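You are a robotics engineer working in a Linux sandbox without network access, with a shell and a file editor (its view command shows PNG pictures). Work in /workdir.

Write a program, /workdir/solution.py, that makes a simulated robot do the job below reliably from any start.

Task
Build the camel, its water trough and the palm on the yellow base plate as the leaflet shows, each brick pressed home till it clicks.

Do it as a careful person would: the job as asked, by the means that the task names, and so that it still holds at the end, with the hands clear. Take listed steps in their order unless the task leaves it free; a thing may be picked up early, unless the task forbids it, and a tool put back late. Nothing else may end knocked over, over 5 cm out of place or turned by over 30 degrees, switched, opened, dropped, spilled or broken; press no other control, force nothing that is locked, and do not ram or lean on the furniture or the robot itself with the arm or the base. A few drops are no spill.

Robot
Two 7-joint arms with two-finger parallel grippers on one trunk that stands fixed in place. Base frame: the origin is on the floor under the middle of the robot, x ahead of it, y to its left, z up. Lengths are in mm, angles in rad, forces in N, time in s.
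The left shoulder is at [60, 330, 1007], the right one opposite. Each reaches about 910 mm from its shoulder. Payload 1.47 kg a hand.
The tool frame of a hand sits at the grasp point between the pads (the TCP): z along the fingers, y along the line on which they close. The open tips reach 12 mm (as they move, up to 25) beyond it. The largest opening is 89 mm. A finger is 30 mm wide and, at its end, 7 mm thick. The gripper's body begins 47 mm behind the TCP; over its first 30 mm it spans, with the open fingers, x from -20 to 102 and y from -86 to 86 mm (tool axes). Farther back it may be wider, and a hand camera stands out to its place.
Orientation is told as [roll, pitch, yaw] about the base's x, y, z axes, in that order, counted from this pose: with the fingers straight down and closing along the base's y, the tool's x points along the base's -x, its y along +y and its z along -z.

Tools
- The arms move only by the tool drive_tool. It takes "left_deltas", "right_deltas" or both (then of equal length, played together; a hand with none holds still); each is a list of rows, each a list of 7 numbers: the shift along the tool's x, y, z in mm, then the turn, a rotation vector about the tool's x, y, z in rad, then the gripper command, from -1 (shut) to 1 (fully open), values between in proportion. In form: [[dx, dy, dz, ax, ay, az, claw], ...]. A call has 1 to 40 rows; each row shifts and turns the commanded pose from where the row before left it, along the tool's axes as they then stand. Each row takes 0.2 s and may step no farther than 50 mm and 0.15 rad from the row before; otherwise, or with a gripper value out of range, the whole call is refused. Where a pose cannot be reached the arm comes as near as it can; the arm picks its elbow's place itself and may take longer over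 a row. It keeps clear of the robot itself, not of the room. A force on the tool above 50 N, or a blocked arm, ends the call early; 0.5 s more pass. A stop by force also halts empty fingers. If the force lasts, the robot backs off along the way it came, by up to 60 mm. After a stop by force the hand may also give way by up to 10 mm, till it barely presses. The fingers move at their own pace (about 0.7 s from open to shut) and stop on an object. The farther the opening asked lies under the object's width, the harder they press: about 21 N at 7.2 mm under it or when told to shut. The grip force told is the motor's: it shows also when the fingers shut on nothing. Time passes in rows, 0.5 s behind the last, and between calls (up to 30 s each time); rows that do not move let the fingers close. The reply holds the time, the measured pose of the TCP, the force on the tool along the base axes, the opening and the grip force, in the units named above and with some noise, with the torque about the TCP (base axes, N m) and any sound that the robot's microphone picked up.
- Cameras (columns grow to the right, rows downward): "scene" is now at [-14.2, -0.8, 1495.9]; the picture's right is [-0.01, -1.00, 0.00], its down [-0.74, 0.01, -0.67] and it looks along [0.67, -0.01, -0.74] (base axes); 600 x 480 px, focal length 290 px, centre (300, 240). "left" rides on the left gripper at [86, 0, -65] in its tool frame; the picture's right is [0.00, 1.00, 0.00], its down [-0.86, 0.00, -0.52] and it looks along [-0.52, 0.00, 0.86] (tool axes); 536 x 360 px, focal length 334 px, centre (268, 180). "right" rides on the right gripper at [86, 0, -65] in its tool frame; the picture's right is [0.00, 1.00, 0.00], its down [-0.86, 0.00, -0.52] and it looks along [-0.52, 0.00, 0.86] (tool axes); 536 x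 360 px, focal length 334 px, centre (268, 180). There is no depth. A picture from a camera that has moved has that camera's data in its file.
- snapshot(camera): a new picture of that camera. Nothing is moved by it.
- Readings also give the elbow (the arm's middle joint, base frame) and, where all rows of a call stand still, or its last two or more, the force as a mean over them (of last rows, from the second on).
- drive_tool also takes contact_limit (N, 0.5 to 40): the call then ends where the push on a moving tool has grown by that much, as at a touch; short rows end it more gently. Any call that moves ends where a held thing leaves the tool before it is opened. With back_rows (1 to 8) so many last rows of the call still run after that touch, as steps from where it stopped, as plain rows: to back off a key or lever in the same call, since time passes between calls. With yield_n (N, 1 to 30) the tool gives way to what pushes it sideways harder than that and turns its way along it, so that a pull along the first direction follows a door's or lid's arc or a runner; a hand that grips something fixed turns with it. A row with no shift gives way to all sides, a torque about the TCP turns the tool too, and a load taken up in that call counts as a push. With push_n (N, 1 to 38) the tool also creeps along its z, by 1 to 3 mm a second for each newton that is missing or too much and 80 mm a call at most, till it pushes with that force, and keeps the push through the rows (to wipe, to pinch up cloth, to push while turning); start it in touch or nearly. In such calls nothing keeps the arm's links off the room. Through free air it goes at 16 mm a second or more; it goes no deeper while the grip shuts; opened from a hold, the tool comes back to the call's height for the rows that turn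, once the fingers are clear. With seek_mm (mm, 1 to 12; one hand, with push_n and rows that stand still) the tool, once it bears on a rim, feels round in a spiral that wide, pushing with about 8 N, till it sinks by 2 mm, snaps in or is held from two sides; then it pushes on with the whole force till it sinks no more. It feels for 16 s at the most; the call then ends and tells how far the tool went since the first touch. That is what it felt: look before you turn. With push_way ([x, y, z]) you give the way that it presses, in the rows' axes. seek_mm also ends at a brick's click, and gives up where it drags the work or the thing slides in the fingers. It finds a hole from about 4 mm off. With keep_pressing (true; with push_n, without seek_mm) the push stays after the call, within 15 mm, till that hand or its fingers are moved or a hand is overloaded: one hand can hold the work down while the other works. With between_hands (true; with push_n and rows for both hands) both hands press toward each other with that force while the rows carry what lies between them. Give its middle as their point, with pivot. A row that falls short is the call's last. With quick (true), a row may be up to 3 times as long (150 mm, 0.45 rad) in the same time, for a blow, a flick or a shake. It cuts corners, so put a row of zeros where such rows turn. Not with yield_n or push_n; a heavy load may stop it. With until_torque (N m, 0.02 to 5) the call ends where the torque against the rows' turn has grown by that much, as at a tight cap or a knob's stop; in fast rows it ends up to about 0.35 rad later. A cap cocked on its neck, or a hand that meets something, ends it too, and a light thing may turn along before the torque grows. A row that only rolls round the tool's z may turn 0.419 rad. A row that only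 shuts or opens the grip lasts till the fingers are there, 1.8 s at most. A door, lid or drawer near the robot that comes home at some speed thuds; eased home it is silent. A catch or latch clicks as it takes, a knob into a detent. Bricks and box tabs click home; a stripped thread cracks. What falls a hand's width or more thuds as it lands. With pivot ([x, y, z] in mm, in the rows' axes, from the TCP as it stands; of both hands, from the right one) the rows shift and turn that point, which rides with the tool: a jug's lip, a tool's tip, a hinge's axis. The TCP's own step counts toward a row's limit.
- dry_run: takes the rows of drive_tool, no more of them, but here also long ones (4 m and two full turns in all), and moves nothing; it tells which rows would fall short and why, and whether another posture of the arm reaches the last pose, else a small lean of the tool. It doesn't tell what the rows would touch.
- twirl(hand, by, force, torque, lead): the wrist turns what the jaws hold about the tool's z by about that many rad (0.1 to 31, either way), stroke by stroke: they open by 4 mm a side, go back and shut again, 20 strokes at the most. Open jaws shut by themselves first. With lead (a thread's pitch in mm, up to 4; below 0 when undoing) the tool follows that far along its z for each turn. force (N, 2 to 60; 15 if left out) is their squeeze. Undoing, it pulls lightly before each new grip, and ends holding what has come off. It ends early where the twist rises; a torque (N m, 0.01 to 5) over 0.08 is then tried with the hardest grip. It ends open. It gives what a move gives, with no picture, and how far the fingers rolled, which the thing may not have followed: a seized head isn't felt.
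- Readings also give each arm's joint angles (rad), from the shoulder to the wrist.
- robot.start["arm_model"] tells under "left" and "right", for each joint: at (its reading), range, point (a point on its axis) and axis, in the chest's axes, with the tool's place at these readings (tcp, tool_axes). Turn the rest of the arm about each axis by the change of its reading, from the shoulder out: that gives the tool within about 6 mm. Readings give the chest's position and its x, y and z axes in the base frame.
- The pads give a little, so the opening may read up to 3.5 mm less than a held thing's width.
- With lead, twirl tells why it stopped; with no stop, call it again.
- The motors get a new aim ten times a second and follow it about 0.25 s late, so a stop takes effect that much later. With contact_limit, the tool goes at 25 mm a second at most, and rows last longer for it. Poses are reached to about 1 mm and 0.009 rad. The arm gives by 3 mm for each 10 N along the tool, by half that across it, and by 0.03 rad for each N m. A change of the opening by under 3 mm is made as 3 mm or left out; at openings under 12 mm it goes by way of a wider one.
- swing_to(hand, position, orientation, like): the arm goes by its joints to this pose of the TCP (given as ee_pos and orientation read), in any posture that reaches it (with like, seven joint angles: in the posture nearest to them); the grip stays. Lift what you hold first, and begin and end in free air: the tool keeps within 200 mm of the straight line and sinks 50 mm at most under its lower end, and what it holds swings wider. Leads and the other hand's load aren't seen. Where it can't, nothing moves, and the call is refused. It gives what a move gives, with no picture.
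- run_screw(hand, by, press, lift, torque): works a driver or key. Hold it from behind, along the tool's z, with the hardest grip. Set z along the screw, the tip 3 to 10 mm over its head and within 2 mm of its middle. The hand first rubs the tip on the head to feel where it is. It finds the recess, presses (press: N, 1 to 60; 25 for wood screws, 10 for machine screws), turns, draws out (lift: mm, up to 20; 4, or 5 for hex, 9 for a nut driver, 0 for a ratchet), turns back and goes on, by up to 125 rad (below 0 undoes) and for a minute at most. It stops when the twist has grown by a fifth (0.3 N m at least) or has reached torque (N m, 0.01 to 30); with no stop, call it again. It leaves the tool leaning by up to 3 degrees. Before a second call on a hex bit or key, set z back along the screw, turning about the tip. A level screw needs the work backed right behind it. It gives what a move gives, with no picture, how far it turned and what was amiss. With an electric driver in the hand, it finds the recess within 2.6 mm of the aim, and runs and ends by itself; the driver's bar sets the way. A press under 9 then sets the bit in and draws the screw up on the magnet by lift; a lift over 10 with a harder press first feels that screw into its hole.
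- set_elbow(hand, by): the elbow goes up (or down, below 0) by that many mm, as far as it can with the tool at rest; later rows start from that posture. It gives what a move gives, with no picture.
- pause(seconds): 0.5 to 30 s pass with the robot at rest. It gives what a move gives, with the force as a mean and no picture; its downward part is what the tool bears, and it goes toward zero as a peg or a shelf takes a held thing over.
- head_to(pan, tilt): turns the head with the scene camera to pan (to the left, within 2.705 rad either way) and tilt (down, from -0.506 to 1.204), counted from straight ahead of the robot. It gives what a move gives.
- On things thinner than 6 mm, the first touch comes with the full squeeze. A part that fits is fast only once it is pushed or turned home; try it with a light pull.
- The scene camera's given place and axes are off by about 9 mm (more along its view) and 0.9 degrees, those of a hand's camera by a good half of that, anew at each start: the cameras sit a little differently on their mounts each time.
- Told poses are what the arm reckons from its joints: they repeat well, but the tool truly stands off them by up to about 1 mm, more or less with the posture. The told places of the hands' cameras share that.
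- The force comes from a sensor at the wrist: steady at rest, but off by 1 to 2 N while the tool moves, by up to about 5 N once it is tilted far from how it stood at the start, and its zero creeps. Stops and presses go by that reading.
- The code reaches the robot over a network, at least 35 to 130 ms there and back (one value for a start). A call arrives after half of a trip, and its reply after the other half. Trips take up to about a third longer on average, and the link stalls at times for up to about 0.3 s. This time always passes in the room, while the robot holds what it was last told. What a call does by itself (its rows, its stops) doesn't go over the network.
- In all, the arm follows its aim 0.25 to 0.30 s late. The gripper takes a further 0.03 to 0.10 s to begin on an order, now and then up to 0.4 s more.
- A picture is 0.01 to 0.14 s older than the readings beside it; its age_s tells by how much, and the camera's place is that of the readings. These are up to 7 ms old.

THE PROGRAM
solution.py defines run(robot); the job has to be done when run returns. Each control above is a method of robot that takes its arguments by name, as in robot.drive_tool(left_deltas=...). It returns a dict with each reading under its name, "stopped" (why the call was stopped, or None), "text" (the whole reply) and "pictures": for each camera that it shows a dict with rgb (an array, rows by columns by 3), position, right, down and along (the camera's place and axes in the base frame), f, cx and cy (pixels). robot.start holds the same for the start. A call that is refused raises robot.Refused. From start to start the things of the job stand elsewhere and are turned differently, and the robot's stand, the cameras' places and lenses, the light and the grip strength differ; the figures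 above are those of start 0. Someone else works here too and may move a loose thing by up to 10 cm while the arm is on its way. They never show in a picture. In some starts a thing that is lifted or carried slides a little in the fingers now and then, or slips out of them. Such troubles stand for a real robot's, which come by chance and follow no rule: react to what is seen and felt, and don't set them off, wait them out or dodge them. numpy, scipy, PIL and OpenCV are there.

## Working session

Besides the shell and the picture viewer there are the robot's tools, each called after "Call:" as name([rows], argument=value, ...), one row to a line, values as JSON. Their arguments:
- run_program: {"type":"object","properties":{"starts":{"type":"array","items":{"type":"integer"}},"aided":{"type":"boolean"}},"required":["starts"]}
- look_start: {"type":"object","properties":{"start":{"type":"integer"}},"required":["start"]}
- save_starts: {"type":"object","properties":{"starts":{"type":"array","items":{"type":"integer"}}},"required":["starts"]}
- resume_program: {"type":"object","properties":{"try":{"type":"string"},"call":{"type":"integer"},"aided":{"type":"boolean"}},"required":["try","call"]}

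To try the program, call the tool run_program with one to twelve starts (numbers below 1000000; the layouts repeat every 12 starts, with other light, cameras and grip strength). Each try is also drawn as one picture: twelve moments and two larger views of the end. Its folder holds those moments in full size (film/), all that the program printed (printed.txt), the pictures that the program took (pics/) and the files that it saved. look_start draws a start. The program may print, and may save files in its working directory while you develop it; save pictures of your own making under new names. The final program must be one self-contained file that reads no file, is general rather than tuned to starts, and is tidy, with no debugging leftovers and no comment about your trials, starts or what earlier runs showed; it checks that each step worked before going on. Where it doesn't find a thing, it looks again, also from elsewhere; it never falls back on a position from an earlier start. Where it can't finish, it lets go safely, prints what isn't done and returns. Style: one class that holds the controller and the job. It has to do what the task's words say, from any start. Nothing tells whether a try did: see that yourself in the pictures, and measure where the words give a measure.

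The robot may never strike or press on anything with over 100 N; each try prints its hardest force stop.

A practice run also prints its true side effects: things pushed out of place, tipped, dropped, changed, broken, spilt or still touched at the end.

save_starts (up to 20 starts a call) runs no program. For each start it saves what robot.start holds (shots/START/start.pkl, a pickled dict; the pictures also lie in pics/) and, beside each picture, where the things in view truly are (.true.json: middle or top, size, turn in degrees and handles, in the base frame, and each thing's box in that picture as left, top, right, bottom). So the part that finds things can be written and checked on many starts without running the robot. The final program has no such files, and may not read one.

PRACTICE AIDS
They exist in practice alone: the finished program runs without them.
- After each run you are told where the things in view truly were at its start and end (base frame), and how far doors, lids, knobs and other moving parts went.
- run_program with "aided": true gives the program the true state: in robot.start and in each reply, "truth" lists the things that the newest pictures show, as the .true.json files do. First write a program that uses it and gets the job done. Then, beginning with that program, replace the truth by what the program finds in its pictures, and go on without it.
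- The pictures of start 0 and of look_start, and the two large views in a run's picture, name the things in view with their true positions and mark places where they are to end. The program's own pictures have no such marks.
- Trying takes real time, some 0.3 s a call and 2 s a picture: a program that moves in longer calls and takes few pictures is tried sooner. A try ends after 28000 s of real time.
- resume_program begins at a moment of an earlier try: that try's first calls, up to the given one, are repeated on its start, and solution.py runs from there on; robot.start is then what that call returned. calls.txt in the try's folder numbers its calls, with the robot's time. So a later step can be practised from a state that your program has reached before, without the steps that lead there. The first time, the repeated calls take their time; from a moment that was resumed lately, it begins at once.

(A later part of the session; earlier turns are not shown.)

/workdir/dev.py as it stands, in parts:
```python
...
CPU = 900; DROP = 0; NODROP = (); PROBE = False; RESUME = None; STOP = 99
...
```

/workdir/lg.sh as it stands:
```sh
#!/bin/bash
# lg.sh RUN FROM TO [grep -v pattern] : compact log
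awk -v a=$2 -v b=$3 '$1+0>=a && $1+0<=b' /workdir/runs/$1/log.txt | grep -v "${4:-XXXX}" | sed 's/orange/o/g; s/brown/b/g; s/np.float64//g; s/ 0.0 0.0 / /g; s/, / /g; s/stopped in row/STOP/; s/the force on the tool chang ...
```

Call:
run_program(starts=[12,13,14,15,16,17,18,19,20,21,22,23])

```text
start 12: the program ran to its end; ended at 982 s after 742 calls; force stops 0; side effects: none; picture: runs/018_start12/film.png
truly, at the start (base frame, mm): yellow base plate middle [703.0, -20.0, 745.0], turned -113.0 degrees; brown two-by-two brick middle [598.0, -106.0, 752.0], turned 91.0 degrees; brown two-by-two brick middle [632.0, -339.0, 752.0], turned -82.0 degrees; blue two-by-two brick middle [586.0, -197.0, 752.0], turned -76.0 degrees; orange two-by-two brick middle [758.0, 145.0, 752.0], turned -107.0 degrees; orange two-by-two brick middle [660.0, -197.0, 752.0], turned 97.0 degrees; orange two-by-eight brick middle [648.0, 274.0, 752.0], turned -97.0 degrees; orange two-by-two sloped brick middle [800.0, -174.0, 752.0], turned -70.0 degrees; red two-by-two brick middle [579.0, 357.0, 752.0], turned 107.0 degrees; orange two-by-two sloped brick middle [557.0, 294.0, 752.0], turned 94.0 degrees; orange two-by-two brick middle [690.0, -311.0, 752.0], turned -87.0 degrees; white two-by-two brick middle [637.0, -399.0, 752.0], turned -102.0 degrees; orange two-by-two brick middle [681.0, 467.0, 752.0], turned -113.0 degrees; orange two-by-three sloped brick middle [645.0, -463.0, 752.0], turned -108.0 degrees; brown two-by-two brick middle [724.0, 312.0, 752.0], turned 78.0 degrees; brown two-by-two brick middle [546.0, -322.0, 752.0], turned -83.0 degrees
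truly, at the end (base frame, mm): yellow base plate middle [594.0, 20.0, 745.0], turned -89.0 degrees; brown two-by-two brick middle [595.0, -76.0, 758.0], turned -89.0 degrees; blue two-by-two brick middle [594.0, -28.0, 758.0], turned -89.0 degrees; orange two-by-two brick middle [594.0, 4.0, 835.0], turned -89.0 degrees; orange two-by-eight brick middle [593.0, 52.0, 797.0], turned -89.0 degrees; orange two-by-two sloped brick middle [593.0, 36.0, 816.0], turned -89.0 degrees; red two-by-two brick middle [593.0, 68.0, 816.0], turned 91.0 degrees; orange two-by-two sloped brick middle [593.0, 100.0, 816.0], turned 91.0 degrees; white two-by-two brick middle [593.0, 68.0, 835.0], turned -89.0 degrees; orange two-by-two brick middle [594.0, 4.0, 816.0], turned -89.0 degrees; orange two-by-three sloped brick middle [594.0, -4.0, 854.0], turned -89.0 degrees; brown two-by-two brick middle [595.0, -76.0, 797.0], turned 91.0 degrees; brown two-by-two brick middle [595.0, -76.0, 777.0], turned 1.0 degrees; brown two-by-two brick middle [595.0, -76.0, 816.0], turned 91.0 degrees; green two-by-four brick middle [595.0, -76.0, 835.0], turned 1.0 degrees; green two-by-four brick middle [595.0, -76.0, 854.0], turned 91.0 degrees
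The camel, its trough and the palm are built.
built 20 calls 742 clock 981.8 cpu 116

start 13: the program ran to its end; ended at 1268 s after 902 calls; force stops 0; side effects: none; picture: runs/018_start13/film.png
truly, at the start (base frame, mm): yellow base plate middle [729.0, 21.0, 745.0], turned -96.0 degrees; brown two-by-two brick middle [617.0, -134.0, 752.0], turned 58.0 degrees; brown two-by-two brick middle [782.0, -197.0, 752.0], turned -60.0 degrees; blue two-by-two brick middle [599.0, -214.0, 752.0], turned -72.0 degrees; orange two-by-two brick middle [727.0, 248.0, 752.0], turned -92.0 degrees; orange two-by-two brick middle [804.0, -287.0, 752.0], turned 79.0 degrees; orange two-by-eight brick middle [639.0, 312.0, 752.0], turned -93.0 degrees; orange two-by-two sloped brick middle [700.0, -156.0, 752.0], turned -95.0 degrees; red two-by-two brick middle [545.0, 345.0, 752.0], turned 99.0 degrees; orange two-by-two sloped brick middle [573.0, 232.0, 752.0], turned 103.0 degrees; orange two-by-two brick middle [643.0, -277.0, 752.0], turned -96.0 degrees; white two-by-two brick middle [639.0, -346.0, 752.0], turned -58.0 degrees; orange two-by-two brick middle [639.0, 463.0, 752.0], turned -71.0 degrees; orange two-by-three sloped brick middle [666.0, -460.0, 752.0], turned -77.0 degrees; brown two-by-two brick middle [777.0, 302.0, 752.0], turned 89.0 degrees; brown two-by-two brick middle [545.0, -361.0, 752.0], turned -89.0 degrees
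truly, at the end (base frame, mm): yellow base plate middle [590.0, 26.0, 745.0], turned -87.0 degrees; blue two-by-two brick middle [592.0, -22.0, 758.0], turned -87.0 degrees; orange two-by-eight brick middle [588.0, 58.0, 797.0], turned -87.0 degrees; orange two-by-two sloped brick middle [589.0, 42.0, 816.0], turned -87.0 degrees; orange two-by-two sloped brick middle [586.0, 106.0, 816.0], turned 93.0 degrees; white two-by-two brick middle [587.0, 74.0, 835.0], turned -87.0 degrees; orange two-by-three sloped brick middle [591.0, 2.0, 854.0], turned -87.0 degrees; brown two-by-two brick middle [594.0, -70.0, 758.0], turned -87.0 degrees; brown two-by-two brick middle [594.0, -70.0, 777.0], turned -87.0 degrees; brown two-by-two brick middle [594.0, -70.0, 797.0], turned 93.0 degrees; green two-by-four brick middle [594.0, -70.0, 854.0], turned 93.0 degrees; green two-by-four brick middle [594.0, -70.0, 835.0], turned -177.0 degrees; green two-by-two brick middle [594.0, -70.0, 873.0], turned 93.0 degrees
Looking again, because the brown 2x2 brick has slipped out of the right hand.
The camel, its trough and the palm are built.
built 20 calls 902 clock 1268.5 cpu 234

start 14: the program ran to its end; ended at 1948 s after 862 calls; force stops 0; side effects: none; picture: runs/018_start14/film.png
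truly, at the start (base frame, mm): yellow base plate middle [717.0, -10.0, 745.0], turned -122.0 degrees; brown two-by-two brick middle [651.0, -199.0, 752.0], turned 73.0 degrees; brown two-by-two brick middle [716.0, -377.0, 752.0], turned -67.0 degrees; blue two-by-two brick middle [570.0, -95.0, 752.0], turned -126.0 degrees; orange two-by-two brick middle [718.0, 232.0, 752.0], turned -76.0 degrees; orange two-by-two brick middle [736.0, -288.0, 752.0], turned 82.0 degrees; orange two-by-eight brick middle [773.0, 227.0, 752.0], turned -88.0 degrees; orange two-by-two sloped brick middle [732.0, -217.0, 752.0], turned -73.0 degrees; red two-by-two brick middle [590.0, 353.0, 752.0], turned 94.0 degrees; orange two-by-two sloped brick middle [658.0, 229.0, 752.0], turned 95.0 degrees; orange two-by-two brick middle [551.0, -208.0, 752.0], turned -70.0 degrees; white two-by-two brick middle [667.0, -307.0, 752.0], turned -90.0 degrees; orange two-by-two brick middle [643.0, 360.0, 752.0], turned -105.0 degrees; orange two-by-three sloped brick middle [572.0, -452.0, 752.0], turned -104.0 degrees; brown two-by-two brick middle [666.0, 289.0, 752.0], turned 86.0 degrees; brown two-by-two brick middle [588.0, -365.0, 752.0], turned -104.0 degrees
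truly, at the end (base frame, mm): yellow base plate middle [601.0, 15.0, 745.0], turned -90.0 degrees; brown two-by-two brick middle [600.0, 95.0, 758.0], turned 90.0 degrees; brown two-by-two brick middle [718.0, -429.0, 752.0], turned -97.0 degrees; blue two-by-two brick middle [601.0, -33.0, 758.0], turned -90.0 degrees; orange two-by-two brick middle [595.0, 35.0, 762.0], turned 179.0 degrees; orange two-by-two brick middle [709.0, -492.0, 771.0], turned 1.0 degrees; orange two-by-eight brick middle [773.0, 227.0, 752.0], turned -88.0 degrees; orange two-by-two sloped brick middle [793.0, -246.0, 752.0], turned -9.0 degrees; red two-by-two brick middle [590.0, 353.0, 752.0], turned 94.0 degrees; orange two-by-two sloped brick middle [658.0, 229.0, 752.0], turned 95.0 degrees; orange two-by-two brick middle [600.0, 95.0, 777.0], turned -90.0 degrees; white two-by-two brick middle [678.0, -426.0, 752.0], turned -99.0 degrees; orange two-by-two brick middle [652.0, 393.0, 752.0], turned -104.0 degrees; orange two-by-three sloped brick middle [572.0, -452.0, 752.0], turned -104.0 degrees; brown two-by-two brick middle [666.0, 289.0, 752.0], turned 86.0 degrees; brown two-by-two brick middle [588.0, -365.0, 752.0], turned -104.0 degrees
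Looking again, because the orange 2x2 brick has slipped out of the right hand.
All bricks were pressed firmly again, but one click is still missing.
Not finished, because the orange 2x2 brick can't be put in place. Bricks not built in: orange 2x2 brick, orange 2x8 brick, orange 2x2 sloped brick, red 2x2 brick, orange 2x2 sloped brick, white 2x2 brick, orange 2x2 brick, orange 2x2 brick, orange 2x3 sloped brick, brown 2x2 brick, brown 2x2 brick, brown 2x2 brick, brown 2x2 brick, green 2x4 brick, green 2x4 brick, green 2x2 brick.
built 4 calls 862 clock 1948.0 cpu 732

start 15: the program ran to its end; ended at 1606 s after 948 calls; force stops 0; side effects: none; picture: runs/018_start15/film.png
truly, at the start (base frame, mm): yellow base plate middle [678.0, -28.0, 745.0], turned -100.0 degrees; brown two-by-two brick middle [655.0, -213.0, 752.0], turned 96.0 degrees; brown two-by-two brick middle [639.0, -329.0, 752.0], turned -82.0 degrees; blue two-by-two brick middle [551.0, -176.0, 752.0], turned -88.0 degrees; orange two-by-two brick middle [764.0, 157.0, 752.0], turned -65.0 degrees; orange two-by-two brick middle [722.0, -275.0, 752.0], turned 83.0 degrees; orange two-by-eight brick middle [777.0, 316.0, 752.0], turned -79.0 degrees; orange two-by-two sloped brick middle [781.0, -230.0, 752.0], turned -124.0 degrees; red two-by-two brick middle [701.0, 413.0, 752.0], turned 125.0 degrees; orange two-by-two sloped brick middle [566.0, 285.0, 752.0], turned 101.0 degrees; orange two-by-two brick middle [635.0, -273.0, 752.0], turned -76.0 degrees; white two-by-two brick middle [646.0, -414.0, 752.0], turned -119.0 degrees; orange two-by-two brick middle [647.0, 363.0, 752.0], turned -93.0 degrees; orange two-by-three sloped brick middle [587.0, -410.0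, 752.0], turned -97.0 degrees; brown two-by-two brick middle [673.0, 266.0, 752.0], turned 54.0 degrees; brown two-by-two brick middle [555.0, -350.0, 752.0], turned -73.0 degrees
truly, at the end (base frame, mm): yellow base plate middle [596.0, 5.0, 745.0], turned -88.0 degrees; brown two-by-two brick middle [599.0, -91.0, 758.0], turned -88.0 degrees; blue two-by-two brick middle [598.0, -43.0, 758.0], turned -88.0 degrees; orange two-by-two brick middle [597.0, -11.0, 835.0], turned -88.0 degrees; orange two-by-two brick middle [596.0, 21.0, 777.0], turned 92.0 degrees; orange two-by-eight brick middle [595.0, 37.0, 797.0], turned -88.0 degrees; orange two-by-two sloped brick middle [596.0, 21.0, 816.0], turned -88.0 degrees; red two-by-two brick middle [594.0, 53.0, 816.0], turned 92.0 degrees; orange two-by-two sloped brick middle [593.0, 85.0, 816.0], turned 92.0 degrees; white two-by-two brick middle [594.0, 53.0, 835.0], turned -88.0 degrees; orange two-by-two brick middle [597.0, -11.0, 816.0], turned -88.0 degrees; orange two-by-three sloped brick middle [597.0, -19.0, 854.0], turned -88.0 degrees; brown two-by-two brick middle [599.0, -91.0, 797.0], turned 92.0 degrees; brown two-by-two brick middle [599.0, -91.0, 777.0], turned -88.0 degrees; green two-by-four brick middle [599.0, -91.0, 854.0], turned 92.0 degrees; green two-by-four brick middle [599.0, -91.0, 835.0], turned 2.0 degrees
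The camel, its trough and the palm are built.
built 20 calls 948 clock 1606.1 cpu 461

start 16: the program ran to its end; ended at 1020 s after 784 calls; force stops 0; side effects: none; picture: runs/018_start16/film.png
truly, at the start (base frame, mm): yellow base plate middle [717.0, -37.0, 745.0], turned -102.0 degrees; brown two-by-two brick middle [584.0, -99.0, 752.0], turned 63.0 degrees; brown two-by-two brick middle [636.0, -316.0, 752.0], turned -92.0 degrees; blue two-by-two brick middle [642.0, -190.0, 752.0], turned -107.0 degrees; orange two-by-two brick middle [708.0, 238.0, 752.0], turned -103.0 degrees; orange two-by-two brick middle [791.0, -266.0, 752.0], turned 63.0 degrees; orange two-by-eight brick middle [640.0, 232.0, 752.0], turned -93.0 degrees; orange two-by-two sloped brick middle [835.0, -85.0, 752.0], turned -116.0 degrees; red two-by-two brick middle [588.0, 337.0, 752.0], turned 90.0 degrees; orange two-by-two sloped brick middle [589.0, 265.0, 752.0], turned 95.0 degrees; orange two-by-two brick middle [677.0, -256.0, 752.0], turned -91.0 degrees; white two-by-two brick middle [609.0, -401.0, 752.0], turned -74.0 degrees; orange two-by-two brick middle [657.0, 387.0, 752.0], turned -103.0 degrees; orange two-by-three sloped brick middle [544.0, -413.0, 752.0], turned -88.0 degrees; brown two-by-two brick middle [784.0, 256.0, 752.0], turned 119.0 degrees; brown two-by-two brick middle [584.0, -336.0, 752.0], turned -76.0 degrees
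truly, at the end (base frame, mm): yellow base plate middle [590.0, -1.0, 745.0], turned -90.0 degrees; brown two-by-two brick middle [590.0, 15.0, 758.0], turned 90.0 degrees; brown two-by-two brick middle [589.0, -97.0, 758.0], turned 180.0 degrees; blue two-by-two brick middle [590.0, -49.0, 758.0], turned -90.0 degrees; orange two-by-two brick middle [590.0, 15.0, 777.0], turned -90.0 degrees; orange two-by-two brick middle [590.0, -17.0, 835.0], turned 90.0 degrees; orange two-by-eight brick middle [590.0, 31.0, 797.0], turned 90.0 degrees; orange two-by-two sloped brick middle [590.0, 15.0, 816.0], turned -90.0 degrees; red two-by-two brick middle [590.0, 47.0, 816.0], turned 90.0 degrees; orange two-by-two sloped brick middle [590.0, 79.0, 816.0], turned 90.0 degrees; orange two-by-two brick middle [591.0, 79.0, 777.0], turned -90.0 degrees; white two-by-two brick middle [590.0, 47.0, 835.0], turned -90.0 degrees; orange two-by-two brick middle [590.0, -17.0, 816.0], turned -90.0 degrees; orange two-by-three sloped brick middle [590.0, -25.0, 854.0], turned -90.0 degrees; brown two-by-two brick middle [589.0, -97.0, 816.0], turned 90.0 degrees; brown two-by-two brick middle [589.0, -97.0, 777.0], turned -90.0 degrees
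The camel, its trough and the palm are built.
built 20 calls 784 clock 1019.6 cpu 128

start 17: the program ran to its end; ended at 1114 s after 817 calls; force stops 0; side effects: none; picture: runs/018_start17/film.png
truly, at the start (base frame, mm): yellow base plate middle [684.0, 22.0, 745.0], turned -55.0 degrees; brown two-by-two brick middle [717.0, -146.0, 752.0], turned 80.0 degrees; brown two-by-two brick middle [641.0, -211.0, 752.0], turned -69.0 degrees; blue two-by-two brick middle [577.0, -125.0, 752.0], turned -93.0 degrees; orange two-by-two brick middle [719.0, 259.0, 752.0], turned -79.0 degrees; orange two-by-two brick middle [742.0, -272.0, 752.0], turned 97.0 degrees; orange two-by-eight brick middle [653.0, 233.0, 752.0], turned -96.0 degrees; orange two-by-two sloped brick middle [697.0, -216.0, 752.0], turned -83.0 degrees; red two-by-two brick middle [601.0, 340.0, 752.0], turned 83.0 degrees; orange two-by-two sloped brick middle [596.0, 271.0, 752.0], turned 77.0 degrees; orange two-by-two brick middle [651.0, -279.0, 752.0], turned -101.0 degrees; white two-by-two brick middle [702.0, -436.0, 752.0], turned -107.0 degrees; orange two-by-two brick middle [647.0, 444.0, 752.0], turned -101.0 degrees; orange two-by-three sloped brick middle [584.0, -399.0, 752.0], turned -69.0 degrees; brown two-by-two brick middle [783.0, 222.0, 752.0], turned 71.0 degrees; brown two-by-two brick middle [641.0, -334.0, 752.0], turned -71.0 degrees
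truly, at the end (base frame, mm): yellow base plate middle [596.0, 13.0, 745.0], turned -90.0 degrees; blue two-by-two brick middle [596.0, -35.0, 758.0], turned -90.0 degrees; orange two-by-eight brick middle [595.0, 45.0, 797.0], turned -90.0 degrees; orange two-by-two sloped brick middle [595.0, 93.0, 816.0], turned 90.0 degrees; orange two-by-two sloped brick middle [596.0, 29.0, 816.0], turned -90.0 degrees; white two-by-two brick middle [595.0, 61.0, 835.0], turned -89.0 degrees; orange two-by-three sloped brick middle [596.0, -11.0, 854.0], turned -89.0 degrees; brown two-by-two brick middle [596.0, -83.0, 796.0], turned -89.0 degrees; brown two-by-two brick middle [596.0, -83.0, 758.0], turned -90.0 degrees; brown two-by-two brick middle [596.0, -83.0, 777.0], turned 91.0 degrees; green two-by-four brick middle [596.0, -82.0, 854.0], turned 90.0 degrees; green two-by-four brick middle [596.0, -82.0, 835.0], turned 1.0 degrees; green two-by-two brick middle [596.0, -82.0, 873.0], turned 0.0 degrees
The camel, its trough and the palm are built.
built 20 calls 817 clock 1114.2 cpu 135

start 18: the program ran to its end; ended at 1002 s after 732 calls; force stops 0; side effects: none; picture: runs/018_start18/film.png
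truly, at the start (base frame, mm): yellow base plate middle [682.0, 25.0, 745.0], turned -121.0 degrees; brown two-by-two brick middle [766.0, -192.0, 752.0], turned 99.0 degrees; brown two-by-two brick middle [643.0, -336.0, 752.0], turned -90.0 degrees; blue two-by-two brick middle [639.0, -216.0, 752.0], turned -97.0 degrees; orange two-by-two brick middle [764.0, 198.0, 752.0], turned -92.0 degrees; orange two-by-two brick middle [701.0, -258.0, 752.0], turned 128.0 degrees; orange two-by-eight brick middle [643.0, 226.0, 752.0], turned -82.0 degrees; orange two-by-two sloped brick middle [622.0, -154.0, 752.0], turned -53.0 degrees; red two-by-two brick middle [697.0, 383.0, 752.0], turned 88.0 degrees; orange two-by-two sloped brick middle [635.0, 340.0, 752.0], turned 74.0 degrees; orange two-by-two brick middle [564.0, -211.0, 752.0], turned -77.0 degrees; white two-by-two brick middle [639.0, -397.0, 752.0], turned -78.0 degrees; orange two-by-two brick middle [643.0, 442.0, 752.0], turned -78.0 degrees; orange two-by-three sloped brick middle [554.0, -406.0, 752.0], turned -95.0 degrees; brown two-by-two brick middle [710.0, 296.0, 752.0], turned 103.0 degrees; brown two-by-two brick middle [579.0, -316.0, 752.0], turned -84.0 degrees
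truly, at the end (base frame, mm): yellow base plate middle [589.0, 11.0, 745.0], turned -90.0 degrees; brown two-by-two brick middle [589.0, 27.0, 758.0], turned -90.0 degrees; blue two-by-two brick middle [589.0, -37.0, 758.0], turned -90.0 degrees; orange two-by-two brick middle [589.0, -5.0, 816.0], turned -90.0 degrees; orange two-by-two brick middle [590.0, 27.0, 777.0], turned 90.0 degrees; orange two-by-eight brick middle [590.0, 43.0, 797.0], turned -90.0 degrees; orange two-by-two sloped brick middle [590.0, 27.0, 816.0], turned -90.0 degrees; red two-by-two brick middle [590.0, 59.0, 816.0], turned 90.0 degrees; orange two-by-two sloped brick middle [590.0, 91.0, 816.0], turned 90.0 degrees; orange two-by-two brick middle [590.0, 91.0, 777.0], turned -90.0 degrees; white two-by-two brick middle [590.0, 59.0, 835.0], turned -90.0 degrees; orange two-by-two brick middle [589.0, -5.0, 835.0], turned -90.0 degrees; orange two-by-three sloped brick middle [590.0, -13.0, 854.0], turned -90.0 degrees; brown two-by-two brick middle [589.0, -85.0, 777.0], turned 90.0 degrees; brown two-by-two brick middle [590.0, 91.0, 758.0], turned -90.0 degrees; brown two-by-two brick middle [589.0, -85.0, 758.0], turned -90.0 degrees
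The camel, its trough and the palm are built.
built 20 calls 732 clock 1001.8 cpu 107

start 19: the program ran to its end; ended at 1099 s after 818 calls; force stops 0; side effects: none; picture: runs/018_start19/film.png
truly, at the start (base frame, mm): yellow base plate middle [712.0, 13.0, 745.0], turned -88.0 degrees; brown two-by-two brick middle [589.0, -147.0, 752.0], turned 102.0 degrees; brown two-by-two brick middle [764.0, -337.0, 752.0], turned -86.0 degrees; blue two-by-two brick middle [601.0, -92.0, 752.0], turned -99.0 degrees; orange two-by-two brick middle [694.0, 190.0, 752.0], turned -65.0 degrees; orange two-by-two brick middle [712.0, -141.0, 752.0], turned 101.0 degrees; orange two-by-eight brick middle [641.0, 308.0, 752.0], turned -86.0 degrees; orange two-by-two sloped brick middle [649.0, -181.0, 752.0], turned -100.0 degrees; red two-by-two brick middle [558.0, 328.0, 752.0], turned 89.0 degrees; orange two-by-two sloped brick middle [564.0, 245.0, 752.0], turned 56.0 degrees; orange two-by-two brick middle [642.0, -244.0, 752.0], turned -64.0 degrees; white two-by-two brick middle [630.0, -418.0, 752.0], turned -96.0 degrees; orange two-by-two brick middle [690.0, 441.0, 752.0], turned -100.0 degrees; orange two-by-three sloped brick middle [567.0, -394.0, 752.0], turned -95.0 degrees; brown two-by-two brick middle [772.0, 279.0, 752.0], turned 111.0 degrees; brown two-by-two brick middle [629.0, -331.0, 752.0], turned -51.0 degrees
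truly, at the end (base frame, mm): yellow base plate middle [594.0, 16.0, 745.0], turned -92.0 degrees; brown two-by-two brick middle [596.0, 96.0, 758.0], turned 88.0 degrees; brown two-by-two brick middle [591.0, -80.0, 777.0], turned -92.0 degrees; blue two-by-two brick middle [593.0, -32.0, 758.0], turned -92.0 degrees; orange two-by-two brick middle [594.0, 0.0, 835.0], turned 88.0 degrees; orange two-by-eight brick middle [595.0, 48.0, 797.0], turned -92.0 degrees; orange two-by-two sloped brick middle [594.0, 32.0, 816.0], turned -92.0 degrees; red two-by-two brick middle [595.0, 64.0, 816.0], turned 88.0 degrees; orange two-by-two sloped brick middle [596.0, 96.0, 816.0], turned 88.0 degrees; orange two-by-two brick middle [596.0, 96.0, 777.0], turned -91.0 degrees; white two-by-two brick middle [595.0, 64.0, 835.0], turned -92.0 degrees; orange two-by-two brick middle [594.0, 0.0, 816.0], turned -92.0 degrees; orange two-by-three sloped brick middle [593.0, -8.0, 854.0], turned -92.0 degrees; brown two-by-two brick middle [591.0, -80.0, 758.0], turned -92.0 degrees; brown two-by-two brick middle [595.0, 32.0, 758.0], turned -92.0 degrees; brown two-by-two brick middle [591.0, -80.0, 796.0], turned 88.0 degrees
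The camel, its trough and the palm are built.
built 20 calls 818 clock 1098.8 cpu 134

start 20: the program ran to its end; ended at 1082 s after 798 calls; force stops 0; side effects: none; picture: runs/018_start20/film.png
truly, at the start (base frame, mm): yellow base plate middle [689.0, 1.0, 745.0], turned -97.0 degrees; brown two-by-two brick middle [559.0, -128.0, 752.0], turned 68.0 degrees; brown two-by-two brick middle [705.0, -320.0, 752.0], turned -117.0 degrees; blue two-by-two brick middle [561.0, -202.0, 752.0], turned -71.0 degrees; orange two-by-two brick middle [783.0, 135.0, 752.0], turned -72.0 degrees; orange two-by-two brick middle [764.0, -200.0, 752.0], turned 95.0 degrees; orange two-by-eight brick middle [638.0, 255.0, 752.0], turned -92.0 degrees; orange two-by-two sloped brick middle [830.0, -192.0, 752.0], turned -92.0 degrees; red two-by-two brick middle [569.0, 336.0, 752.0], turned 64.0 degrees; orange two-by-two sloped brick middle [570.0, 217.0, 752.0], turned 83.0 degrees; orange two-by-two brick middle [654.0, -221.0, 752.0], turned -113.0 degrees; white two-by-two brick middle [615.0, -394.0, 752.0], turned -92.0 degrees; orange two-by-two brick middle [665.0, 452.0, 752.0], turned -78.0 degrees; orange two-by-three sloped brick middle [549.0, -441.0, 752.0], turned -83.0 degrees; brown two-by-two brick middle [738.0, 250.0, 752.0], turned 57.0 degrees; brown two-by-two brick middle [597.0, -342.0, 752.0], turned -76.0 degrees
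truly, at the end (base frame, mm): yellow base plate middle [593.0, 29.0, 745.0], turned -91.0 degrees; brown two-by-two brick middle [592.0, -67.0, 758.0], turned -91.0 degrees; blue two-by-two brick middle [592.0, -19.0, 758.0], turned -91.0 degrees; orange two-by-eight brick middle [594.0, 61.0, 797.0], turned -91.0 degrees; orange two-by-two sloped brick middle [594.0, 45.0, 816.0], turned -91.0 degrees; orange two-by-two sloped brick middle [595.0, 109.0, 816.0], turned 89.0 degrees; white two-by-two brick middle [594.0, 77.0, 835.0], turned -91.0 degrees; orange two-by-three sloped brick middle [593.0, 5.0, 854.0], turned -91.0 degrees; brown two-by-two brick middle [591.0, -67.0, 777.0], turned 89.0 degrees; brown two-by-two brick middle [591.0, -67.0, 797.0], turned -91.0 degrees; green two-by-four brick middle [591.0, -67.0, 854.0], turned 89.0 degrees; green two-by-four brick middle [591.0, -67.0, 835.0], turned -1.0 degrees; green two-by-two brick middle [591.0, -67.0, 873.0], turned 89.0 degrees
The camel, its trough and the palm are built.
built 20 calls 798 clock 1081.8 cpu 125

start 21: the program ran to its end; ended at 1193 s after 870 calls; force stops 0; side effects: none; picture: runs/018_start21/film.png
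truly, at the start (base frame, mm): yellow base plate middle [688.0, -26.0, 745.0], turned -111.0 degrees; brown two-by-two brick middle [774.0, -199.0, 752.0], turned 93.0 degrees; brown two-by-two brick middle [652.0, -318.0, 752.0], turned -98.0 degrees; blue two-by-two brick middle [571.0, -99.0, 752.0], turned -96.0 degrees; orange two-by-two brick middle [730.0, 147.0, 752.0], turned -66.0 degrees; orange two-by-two brick middle [710.0, -261.0, 752.0], turned 103.0 degrees; orange two-by-eight brick middle [653.0, 307.0, 752.0], turned -91.0 degrees; orange two-by-two sloped brick middle [808.0, -110.0, 752.0], turned -108.0 degrees; red two-by-two brick middle [575.0, 336.0, 752.0], turned 95.0 degrees; orange two-by-two sloped brick middle [551.0, 282.0, 752.0], turned 81.0 degrees; orange two-by-two brick middle [603.0, -187.0, 752.0], turned -125.0 degrees; white two-by-two brick middle [638.0, -374.0, 752.0], turned -92.0 degrees; orange two-by-two brick middle [670.0, 414.0, 752.0], turned -104.0 degrees; orange two-by-three sloped brick middle [701.0, -424.0, 752.0], turned -73.0 degrees; brown two-by-two brick middle [645.0, 195.0, 752.0], turned 120.0 degrees; brown two-by-two brick middle [714.0, -357.0, 752.0], turned -93.0 degrees
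truly, at the end (base frame, mm): yellow base plate middle [600.0, -10.0, 745.0], turned -90.0 degrees; brown two-by-two brick middle [600.0, -106.0, 816.0], turned 90.0 degrees; blue two-by-two brick middle [600.0, -58.0, 758.0], turned -90.0 degrees; orange two-by-two brick middle [600.0, -26.0, 816.0], turned -90.0 degrees; orange two-by-eight brick middle [600.0, 22.0, 797.0], turned -90.0 degrees; orange two-by-two sloped brick middle [600.0, 6.0, 816.0], turned -90.0 degrees; orange two-by-two sloped brick middle [601.0, 70.0, 816.0], turned 90.0 degrees; white two-by-two brick middle [600.0, 38.0, 835.0], turned -90.0 degrees; orange two-by-two brick middle [600.0, -26.0, 835.0], turned -90.0 degrees; orange two-by-three sloped brick middle [600.0, -34.0, 854.0], turned -90.0 degrees; brown two-by-two brick middle [600.0, -106.0, 777.0], turned 90.0 degrees; brown two-by-two brick middle [600.0, -106.0, 758.0], turned -90.0 degrees; brown two-by-two brick middle [600.0, -106.0, 797.0], turned 90.0 degrees; green two-by-four brick middle [600.0, -106.0, 835.0], turned 180.0 degrees; green two-by-four brick middle [599.0, -106.0, 854.0], turned 90.0 degrees; green two-by-two brick middle [599.0, -106.0, 873.0], turned 90.0 degrees
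Looking again, because the orange 2x2 brick has slipped out of the left hand.
Looking again, because the green 2x4 brick has slipped out of the left hand.
The camel, its trough and the palm are built.
built 20 calls 870 clock 1193.2 cpu 165

start 22: the program ran to its end; ended at 1260 s after 897 calls; force stops 0; side effects: none; picture: runs/018_start22/film.png
truly, at the start (base frame, mm): yellow base plate middle [665.0, -3.0, 745.0], turned -91.0 degrees; brown two-by-two brick middle [557.0, -139.0, 752.0], turned 68.0 degrees; brown two-by-two brick middle [683.0, -346.0, 752.0], turned -83.0 degrees; blue two-by-two brick middle [624.0, -219.0, 752.0], turned -89.0 degrees; orange two-by-two brick middle [751.0, 125.0, 752.0], turned -123.0 degrees; orange two-by-two brick middle [710.0, -266.0, 752.0], turned 98.0 degrees; orange two-by-eight brick middle [642.0, 298.0, 752.0], turned -91.0 degrees; orange two-by-two sloped brick middle [746.0, -116.0, 752.0], turned -89.0 degrees; red two-by-two brick middle [550.0, 332.0, 752.0], turned 102.0 degrees; orange two-by-two sloped brick middle [563.0, 230.0, 752.0], turned 59.0 degrees; orange two-by-two brick middle [643.0, -270.0, 752.0], turned -89.0 degrees; white two-by-two brick middle [594.0, -395.0, 752.0], turned -102.0 degrees; orange two-by-two brick middle [782.0, 358.0, 752.0], turned -75.0 degrees; orange two-by-three sloped brick middle [706.0, -406.0, 752.0], turned -103.0 degrees; brown two-by-two brick middle [830.0, 300.0, 752.0], turned 62.0 degrees; brown two-by-two brick middle [576.0, -337.0, 752.0], turned -99.0 degrees
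truly, at the end (base frame, mm): yellow base plate middle [595.0, 9.0, 745.0], turned -91.0 degrees; brown two-by-two brick middle [597.0, 89.0, 758.0], turned 89.0 degrees; brown two-by-two brick middle [593.0, -87.0, 777.0], turned -91.0 degrees; blue two-by-two brick middle [594.0, -39.0, 758.0], turned -91.0 degrees; orange two-by-two brick middle [595.0, -7.0, 816.0], turned -91.0 degrees; orange two-by-two brick middle [596.0, 25.0, 777.0], turned 89.0 degrees; orange two-by-eight brick middle [596.0, 41.0, 797.0], turned -91.0 degrees; orange two-by-two sloped brick middle [596.0, 25.0, 816.0], turned -91.0 degrees; red two-by-two brick middle [597.0, 57.0, 816.0], turned 89.0 degrees; orange two-by-two sloped brick middle [597.0, 89.0, 816.0], turned 89.0 degrees; white two-by-two brick middle [597.0, 57.0, 835.0], turned -91.0 degrees; orange two-by-two brick middle [595.0, -7.0, 835.0], turned -91.0 degrees; orange two-by-three sloped brick middle [595.0, -15.0, 854.0], turned -91.0 degrees; brown two-by-two brick middle [593.0, -87.0, 816.0], turned 89.0 degrees; brown two-by-two brick middle [593.0, -87.0, 758.0], turned -91.0 degrees; brown two-by-two brick middle [593.0, -87.0, 796.0], turned 89.0 degrees
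The camel, its trough and the palm are built.
built 20 calls 897 clock 1259.8 cpu 188

start 23: the program ran to its end; ended at 1109 s after 811 calls; force stops 0; side effects: none; picture: runs/018_start23/film.png
truly, at the start (base frame, mm): yellow base plate middle [701.0, 30.0, 745.0], turned -53.0 degrees; brown two-by-two brick middle [656.0, -188.0, 752.0], turned 127.0 degrees; brown two-by-two brick middle [667.0, -338.0, 752.0], turned -70.0 degrees; blue two-by-two brick middle [562.0, -101.0, 752.0], turned -65.0 degrees; orange two-by-two brick middle [705.0, 172.0, 752.0], turned -83.0 degrees; orange two-by-two brick middle [819.0, -276.0, 752.0], turned 119.0 degrees; orange two-by-eight brick middle [638.0, 314.0, 752.0], turned -89.0 degrees; orange two-by-two sloped brick middle [772.0, -137.0, 752.0], turned -95.0 degrees; red two-by-two brick middle [545.0, 345.0, 752.0], turned 100.0 degrees; orange two-by-two sloped brick middle [610.0, 184.0, 752.0], turned 121.0 degrees; orange two-by-two brick middle [756.0, -264.0, 752.0], turned -115.0 degrees; white two-by-two brick middle [689.0, -280.0, 752.0], turned -52.0 degrees; orange two-by-two brick middle [710.0, 431.0, 752.0], turned -90.0 degrees; orange two-by-three sloped brick middle [552.0, -392.0, 752.0], turned -91.0 degrees; brown two-by-two brick middle [789.0, 241.0, 752.0], turned 72.0 degrees; brown two-by-two brick middle [554.0, -329.0, 752.0], turned -81.0 degrees
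truly, at the end (base frame, mm): yellow base plate middle [594.0, 19.0, 745.0], turned -90.0 degrees; brown two-by-two brick middle [594.0, 35.0, 758.0], turned 90.0 degrees; brown two-by-two brick middle [595.0, -77.0, 777.0], turned -89.0 degrees; blue two-by-two brick middle [595.0, -29.0, 758.0], turned -89.0 degrees; orange two-by-eight brick middle [594.0, 51.0, 797.0], turned -90.0 degrees; orange two-by-two sloped brick middle [594.0, 35.0, 816.0], turned -90.0 degrees; red two-by-two brick middle [594.0, 67.0, 816.0], turned 90.0 degrees; orange two-by-two sloped brick middle [594.0, 99.0, 816.0], turned 90.0 degrees; white two-by-two brick middle [594.0, 67.0, 835.0], turned 0.0 degrees; orange two-by-two brick middle [594.0, 3.0, 816.0], turned -90.0 degrees; orange two-by-three sloped brick middle [595.0, -5.0, 854.0], turned -90.0 degrees; brown two-by-two brick middle [595.0, -77.0, 758.0], turned -89.0 degrees; brown two-by-two brick middle [595.0, -77.0, 796.0], turned 91.0 degrees; green two-by-four brick middle [595.0, -77.0, 854.0], turned 91.0 degrees; green two-by-four brick middle [595.0, -77.0, 835.0], turned -179.0 degrees; green two-by-two brick middle [595.0, -77.0, 873.0], turned 91.0 degrees
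The camel, its trough and the palm are built.
built 20 calls 811 clock 1108.7 cpu 125
```

```bash
cd /workdir; mkdir -p v2 && cp a_vis.py b_core.py c_job.py dev.py v2/
python sm.py 018 | cut -c1-700; cat runs/018_start14/printed.txt | head; ls runs/018_start12
```

```text
start12 t 972.0 step 20  | 0: swing | 1: S bring | 6: miss(0.1,3.6) aboveT | 9: S miss(2.8,0.7) aboveT | 11: swing | 12: S | 19: S | 20: find@738
start13 t 1258.3 step 20  | 0: swing | 1: find@62 SURVEY@65 strayF strayF strayF SURVEY@101 seekT S bring LOSE@151 find@153 strayT S | 6: miss(2.8,2.0) aboveT | 8: miss(0.1,4.0) miss(0.0,4.3) miss(0.0,4.1) miss(0.0,4.5) | 12: S | 17: S | 18: miss(0.0,4.4) | 20: find@898
start14 t 1945.9 step 5  | 0: swing | 1: S bring PICKF@100 | 5: LOSE@227 find@229 seekT pd LOSE@275 find@279 strayT find@297 SURVEY@306 strayF strayF strayF SURVEY@343 find@353 SURVEY@362 strayF strayF strayF SURVEY@399 strayT S POP@427 find@444 strayT sh PICKF@472 find@472 SURVEY@481 strayF strayF SURVEY@509 AGAIN@519 find@531 strayT PICKF@549 S LOSE@581 find@585 strayT S LOSE@635 find@639 seekT find@654 seekT PICKF@667 find@670 strayT PICKF@682 S LOSE@714 find@718 seekT bring miss(0.0,-14.8) HANG@771 sh S sh S sh S
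start15 t 1594.6 step 20  | 0: swing | 1: find@59 SURVEY@62 strayT sh PICKF@92 find@92 SURVEY@95 strayF SURVEY@119 find@129 SURVEY@132 swing strayF strayF strayT sh PICKF@178 find@178 SURVEY@181 strayF strayF strayF SURVEY@217 bring | 5: find@360 seekT PICKF@366 | 6: miss(0.8,3.0) aboveT | 9: S miss(3.0,-0.1) aboveT | 12: S miss(0.1,4.2) | 13: LINEF@680 pd miss(3.1,0.6) aboveT | 19: sh swing pd | 20: find@944
start16 t 1009.7 step 20  | 1: find@58 SURVEY@61 swing SURVEY@72 S bring | 6: miss(0.2,3.8) aboveT | 9: S | 12: S | 13: miss(2.8,1.1) aboveT | 16: swing | 17: S | 20: S find@780
start17 t 1101.7 step 20  | 0: swing | 1: find@59 SURVEY@62 bring | 2: miss(0.2,3.4) | 6: LINEF@260 pd pd find@301 miss(0.6,3.0) aboveT | 7: bring | 11: swing | 17: S | 18: S | 19: S | 20: find@813
start18 t 991.5 step 20  | 0: swing | 1: bring | 6: miss(0.6,3.2) aboveT | 7: miss(0.0,4.7) miss(0.0,4.1) | 9: POP@374 | 17: S | 19: sh swing pd | 20: find@728
start19 t 1088.5 step 20  | 0: swing | 1: find@62 SURVEY@65 S bring | 4: PICKF@193 | 6: miss(0.2,3.4) aboveT | 9: miss(2.7,0.2) aboveT | 12: S | 13: LINEF@504 pd LINEF@525 pd LINEF@546 pd | 16: swing | 18: S | 19: S | 20: find@814
start20 t 1069.3 step 20  | 0: swing swing | 1: S bring | 6: miss(0.4,3.3) aboveT | 7: PICKF@282 | 9: S | 10: miss(0.0,4.9) | 12: S find@474 seekT | 13: LINEF@528 pd | 18: S | 19: S | 20: find@794
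start21 t 1182.4 step 20  | 0: swing | 1: S bring | 6: miss(0.2,4.3) aboveT | 9: S | 11: swing LOSE@419 find@421 strayT S find@456 seekT | 13: miss(0.0,4.5) | 17: S | 18: LOSE@715 find@717 strayT S find@744 swing seekT | 19: S | 20: miss(0.1,4.2) find@866
start22 t 1249.4 step 20  | 0: swing | 1: find@62 SURVEY@65 strayT sh PICKF@95 find@95 SURVEY@98 strayF strayF strayF SURVEY@134 bring | 6: miss(0.0,4.6) aboveT | 9: S LINEF@432 pd miss(2.5,0.6) aboveT | 11: S | 12: S | 17: S | 19: S miss(0.1,4.4) | 20: miss(0.2,4.7) find@893
start23 t 1097.0 step 20  | 0: swing | 1: S S bring | 6: miss(0.6,3.4) aboveT | 7: miss(0.0,4.6) | 9: S PICKF@383 miss(3.1,0.2) aboveT | 11: swing | 12: S | 17: S | 18: miss(0.0,4.2) | 19: S | 20: find@807
Looking again, because the orange 2x2 brick has slipped out of the right hand.
All bricks were pressed firmly again, but one click is still missing.
Not finished, because the orange 2x2 brick can't be put in place. Bricks not built in: orange 2x2 brick, orange 2x8 brick, orange 2x2 sloped brick, red 2x2 brick, orange 2x2 sloped brick, white 2x2 brick, orange 2x2 brick, orange 2x2 brick, orange 2x3 sloped brick, brown 2x2 brick, brown 2x2 brick, brown 2x2 brick, brown 2x2 brick, green 2x4 brick, green 2x4 brick, green 2x2 brick.
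built 4 calls 862 clock 1948.0 cpu 732
calls.txt
dev.pkl
film
film.png
log.txt
pics
printed.txt
solution.py
```

View /workdir/runs/018_start14/film.png

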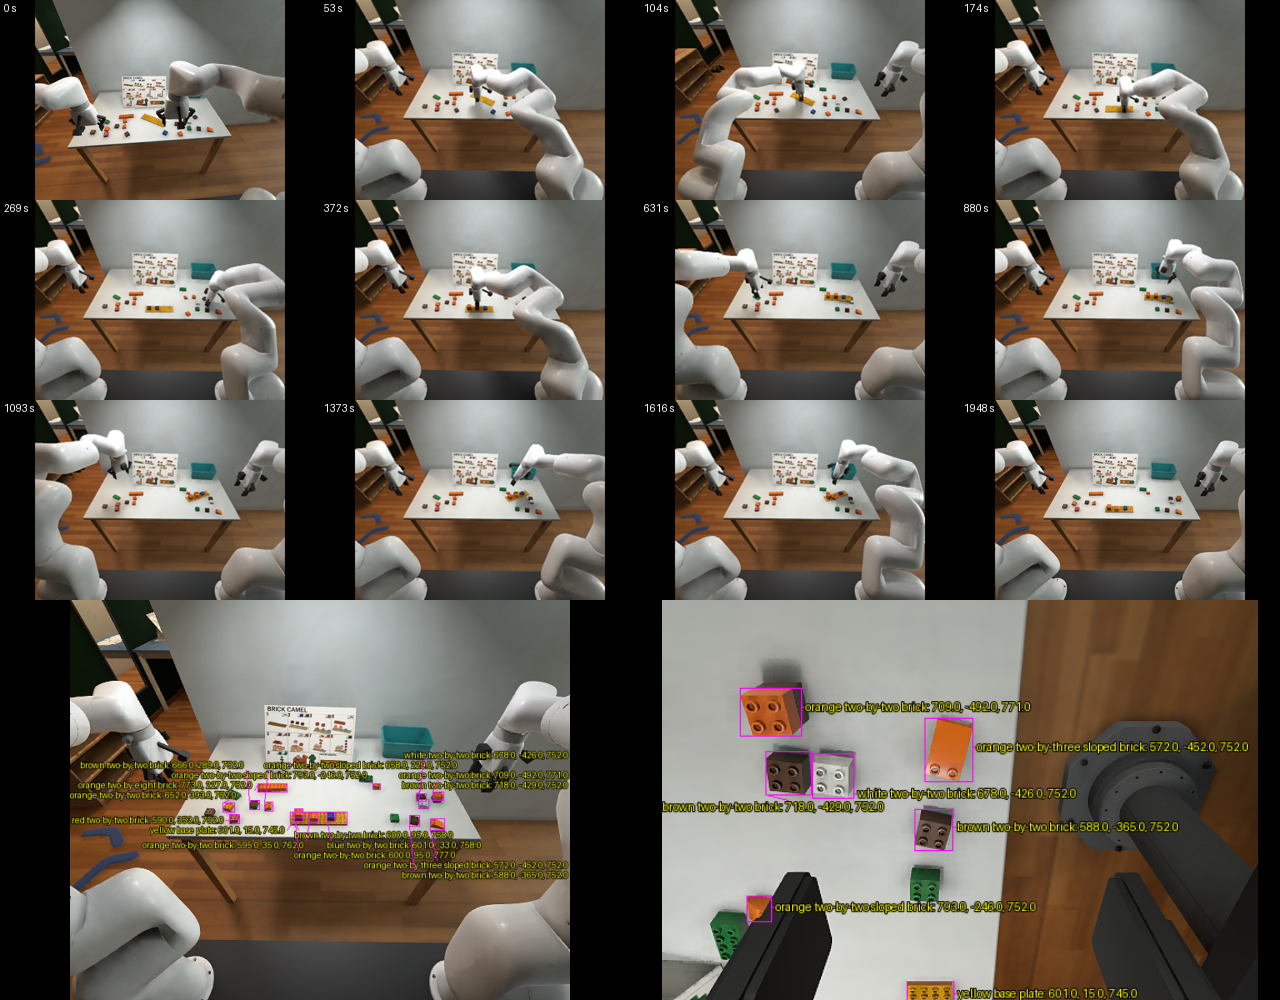

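```bash
cd /workdir && ./lg.sh 018_start14 214 300 "LOOK\|survey" 210 | head -90; python dbg.py 018_start14 "$(grep LOOK runs/018_start14/log.txt | awk '$1>=220 && $1<=285{printf "%s%s",(n++?",":"["),$1} END{print "]"}')" 4 0.85
```

```text
 214 319.2 . r 1 REL[-0.33 -0.35 -0.04 0.03 -0.25 -0.13] F [0.5 1.1 11.1] M [0.05 -0.05 -0.01] w 31.5 g 25.0 click 
 215 320.0 . r 1 REL[-0.43 0.15 0.06 -0.2 0.21 -0.13] F [-0.3 0.0 1.4] M [0.05 0.05 -0.01] w 31.5 g 24.9 
 215 320.0 < press True sunk 3.0 level 0.0
 215 320.0 > let_go right
 217 322.4 < let_go <o 2x2 [599.84 95.19 765.89 -0.23 0.24 0.45]>
 217 322.4 > standing_proud right <o 2x2 [599.84 95.19 765.89 -0.23 0.24 0.45]> [-80.0 0.0 25.6 90.0]
 219 323.5 model True [600.53 14.74 740.87 -0.09 -0.05 -89.61] q 0.67
 219 323.5 < standing_proud -0.34
 219 323.5 == ADVANCE step 5 o 2x2 brick cpu 39
 219 323.5 > pick right <o 2x2 [736.67 -288.6 740.36 81.4]> [0.0 0.0 29.0 180.0 0.0 180.0] [0.0 -0.0 29.0 180.0 0.0 180.0]
 227 336.3 . r 3 [737.6 -288.0 815.3] F [-0.3 0.5 0.0] M [-0.07 -0.07 0.0] w 0.0 g 20.5 STOP 3 (right hand): the held thing left the tool; the commanded pose is now the 
 227 336.3 > let_down
 229 338.6 > hunt <o 2x2 [736.88 -288.2 740.36 81.57]> ([ 737.66 -288.03 785.96])
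 229 338.6 > find_model right
 232 347.5 > spot_model <view>
 232 347.5 < spot_model True
 232 347.5 < find_model <view>
 232 347.5 > seek <o 2x2 [736.88 -288.2 740.36 81.57]> [ 737.66 -288.03 785.96]
 235 352.8 model False [600.15 14.49 740.5 -89.72] q 0.00
 235 352.8 table 16 new ['<o 2x2 [738.9 -288.72 740.36 80.89]>'] gone [] 1.3s
 235 352.8 < seek True
 235 352.8 == ADVANCE step 5 o 2x2 brick cpu 43
 235 352.8 > pick right <o 2x2 [738.9 -288.72 740.36 80.89]> [0.0 0.0 29.0 180.0 0.0 180.0] [0.0 -0.0 29.0 180.0 0.0 180.0]
 243 369.0 < pick True
 243 369.0 > line_up right way(right <o 2x2 [738.91 -288.65 740.36 80.93]> grip[0.0 0.0 29.0 180.0 0.0 180.0] cost 0)
 246 372.6 hold True [-0.4 -0.61 29.43] change [-0.72 -0.66 -0.11 -0.11 0.1 0.05] q 0.79
 246 372.6 model True [600.66 14.56 740.89 -0.12 0.01 -89.65] q 0.83
 249 375.7 hold True [-0.19 -0.66 29.36] change [0.16 -0.09 -0.07 -0.06 0.08 0.08] q 0.79
 249 375.7 model True [600.72 14.59 740.77 -0.11 0.03 -89.68] q 0.85
 249 375.7 < line_up True
 249 375.7 > press right [599.99 30.72 795.32 -179.94 0.2 -89.55]
 250 377.5 . r 1 REL[-0.82 -0.83 -11.77 -0.06 0.2 0.33] F [0.1 0.0 0.3] M [0.0 -0.01 -0.01] w 31.5 g 25.0 
 251 378.3 . r 1 REL[-0.51 0.18 -8.37 -0.06 0.2 0.33] F [-0.1 0.0 -0.1] M [-0.01 -0.02 0.0] w 31.5 g 25.3 
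 252 379.9 . r 1 REL[-0.31 -0.12 -7.77 -0.06 0.2 0.27] F [-0.2 -0.1 2.3] M [-0.03 0.03 0.03] w 31.5 g 24.8 
 253 380.8 . r 1 REL[-0.11 -0.02 -7.47 -0.06 0.09 0.15] F [-0.6 0.4 4.2] M [-0.01 0.02 0.02] w 31.5 g 24.9 
 254 381.9 == ADVANCE step 5 o 2x2 brick cpu 47
 254 381.9 > put_down
 257 385.8 hold True [-0.38 -0.69 33.53] change [0.2 -0.03 4.17 -0.0 -0.75 0.01] q 0.79
 257 385.8 table 15 new ['<b 2x2 [734.98 -313.79 740.36 81.42]>'] gone ['<white 2x2 [667.6 -306.76 740.36 -0.09]>'] 3.0s
 260 391.2 hold True [ 0.05 -0.56 33.54] change [0.47 0.12 0.01 -0.02 -0.07 0.01] q 0.80
 260 391.2 table 15 new ['<o 2x2 sloped [794.31 -246.66 740.36 -9.15]>'] gone ['<b 2x2 [734.98 -313.79 740.36 81.42]>'] 7.6s
 261 397.7 . r 3 [679.7 -280.1 802.6] F [0.0 -0.1 0.3] M [-0.01 -0.07 -0.02] w 31.5 g 25.1 STOP 3 (right hand): touch
 262 398.8 . r 17 [679.8 -280.0 802.6] F [0.0 0.0 0.4] M [0.0 -0.04 -0.01] w 31.5 g 24.5 STOP 3 (right hand): touch
 266 403.6 hold True [-0.4 -0.62 33.65] change [-0.41 -0.07 0.11 -0.01 -0.06 0.01] q 0.78
 266 403.6 table 15 new [] gone [] 4.6s
 267 408.9 . r 3 [725.3 -295.8 813.0] F [-0.4 -0.1 -0.5] M [0.03 -0.07 -0.01] w 31.5 g 24.8 STOP 2 (right hand): touch
 268 410.0 . r 22 [725.5 -295.6 811.9] F [-0.4 0.1 0.7] M [0.0 -0.04 0.0] w 31.5 g 25.3 STOP 3 (right hand): touch
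 272 414.1 hold True [-0.28 -0.24 33.54] change [0.07 0.35 -0.11 -0.06 0.08 0.06] q 0.76
 272 414.1 table 15 new [] gone [] 5.5s
 273 418.6 . r 3 [724.7 -295.7 811.8] F [-0.2 -0.1 0.4] M [-0.02 -0.08 0.01] w 31.5 g 24.8 STOP 2 (right hand): touch
 274 419.7 . r 21 [724.9 -295.6 811.8] F [-0.1 0.2 0.4] M [-0.03 -0.03 -0.02] w 31.5 g 24.8 STOP 3 (right hand): touch
 275 421.1 > let_down
 277 425.0 . r 19 [723.0 -294.9 811.5] F [0.1 0.0 0.2] M [0.02 -0.03 0.01] w 31.5 g 25.0 STOP 11 (right hand): touch
 279 427.6 > hunt <o 2x2 [738.91 -288.65 740.36 80.93]> ([ 724.32 -295.65 822.86])
 279 427.6 > find_model right
 282 436.5 > spot_model <view>
 282 436.5 < spot_model False
 285 445.8 > spot_model <view>
 285 445.8 < spot_model False
 288 452.9 > spot_model <view>
 288 452.9 < spot_model False
 288 452.9 > seek <o 2x2 [738.91 -288.65 740.36 80.93]> [ 724.32 -295.65 822.86]
 291 456.9 model False [600.72 14.59 740.77 -0.11 0.03 -89.68] q 0.00
 291 456.9 table 14 new [] gone ['<b 2x2 [716.54 -378.15 740.36 22.7]>'] 4.4s
 294 467.5 model False [600.72 14.59 740.77 -0.11 0.03 -89.68] q -0.00
 294 467.5 table 16 new ['<o 2x3 sloped [741.91 -229.5 740.36 171.69]>' '<o 2x2 sloped [723.79 -270.51 740.36 -89.45]>' '<blue 2x2 [711.71 -352.39 740.36 90.21]>'] gone ['<o 2x2 sloped [732.56 -216.85 740.36 -7
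 297 476.4 model False [600.72 14.59 740.77 -0.11 0.03 -89.68] q 0.00
 297 476.4 table 16 new ['<blue 2x2 [707.32 -364.57 740.36 75.07]>' '<o 2x3 sloped [722.89 -220.82 740.36 169.6]>'] gone ['<o 2x2 sloped [723.79 -270.51 740.36 -89.45]>' '<blue 2x2 [711.71 -352.39 740.36 90.21]
 297 476.4 > fit_stray (<view> <view> <view>) <o 2x2 [738.91 -288.65 740.36 80.93]> [ 724.32 -295.65 822.86]
 297 476.4 < fit_stray True
 297 476.4 < seek True
 297 476.4 == ADVANCE step 5 o 2x2 brick cpu 89
 297 476.4 > hunt <white 2x2 [-48.0 0.0 83.2 0.0]>
 297 476.4 > find_model right
 300 500.0 > spot_model <view>
 300 500.0 < spot_model False
```

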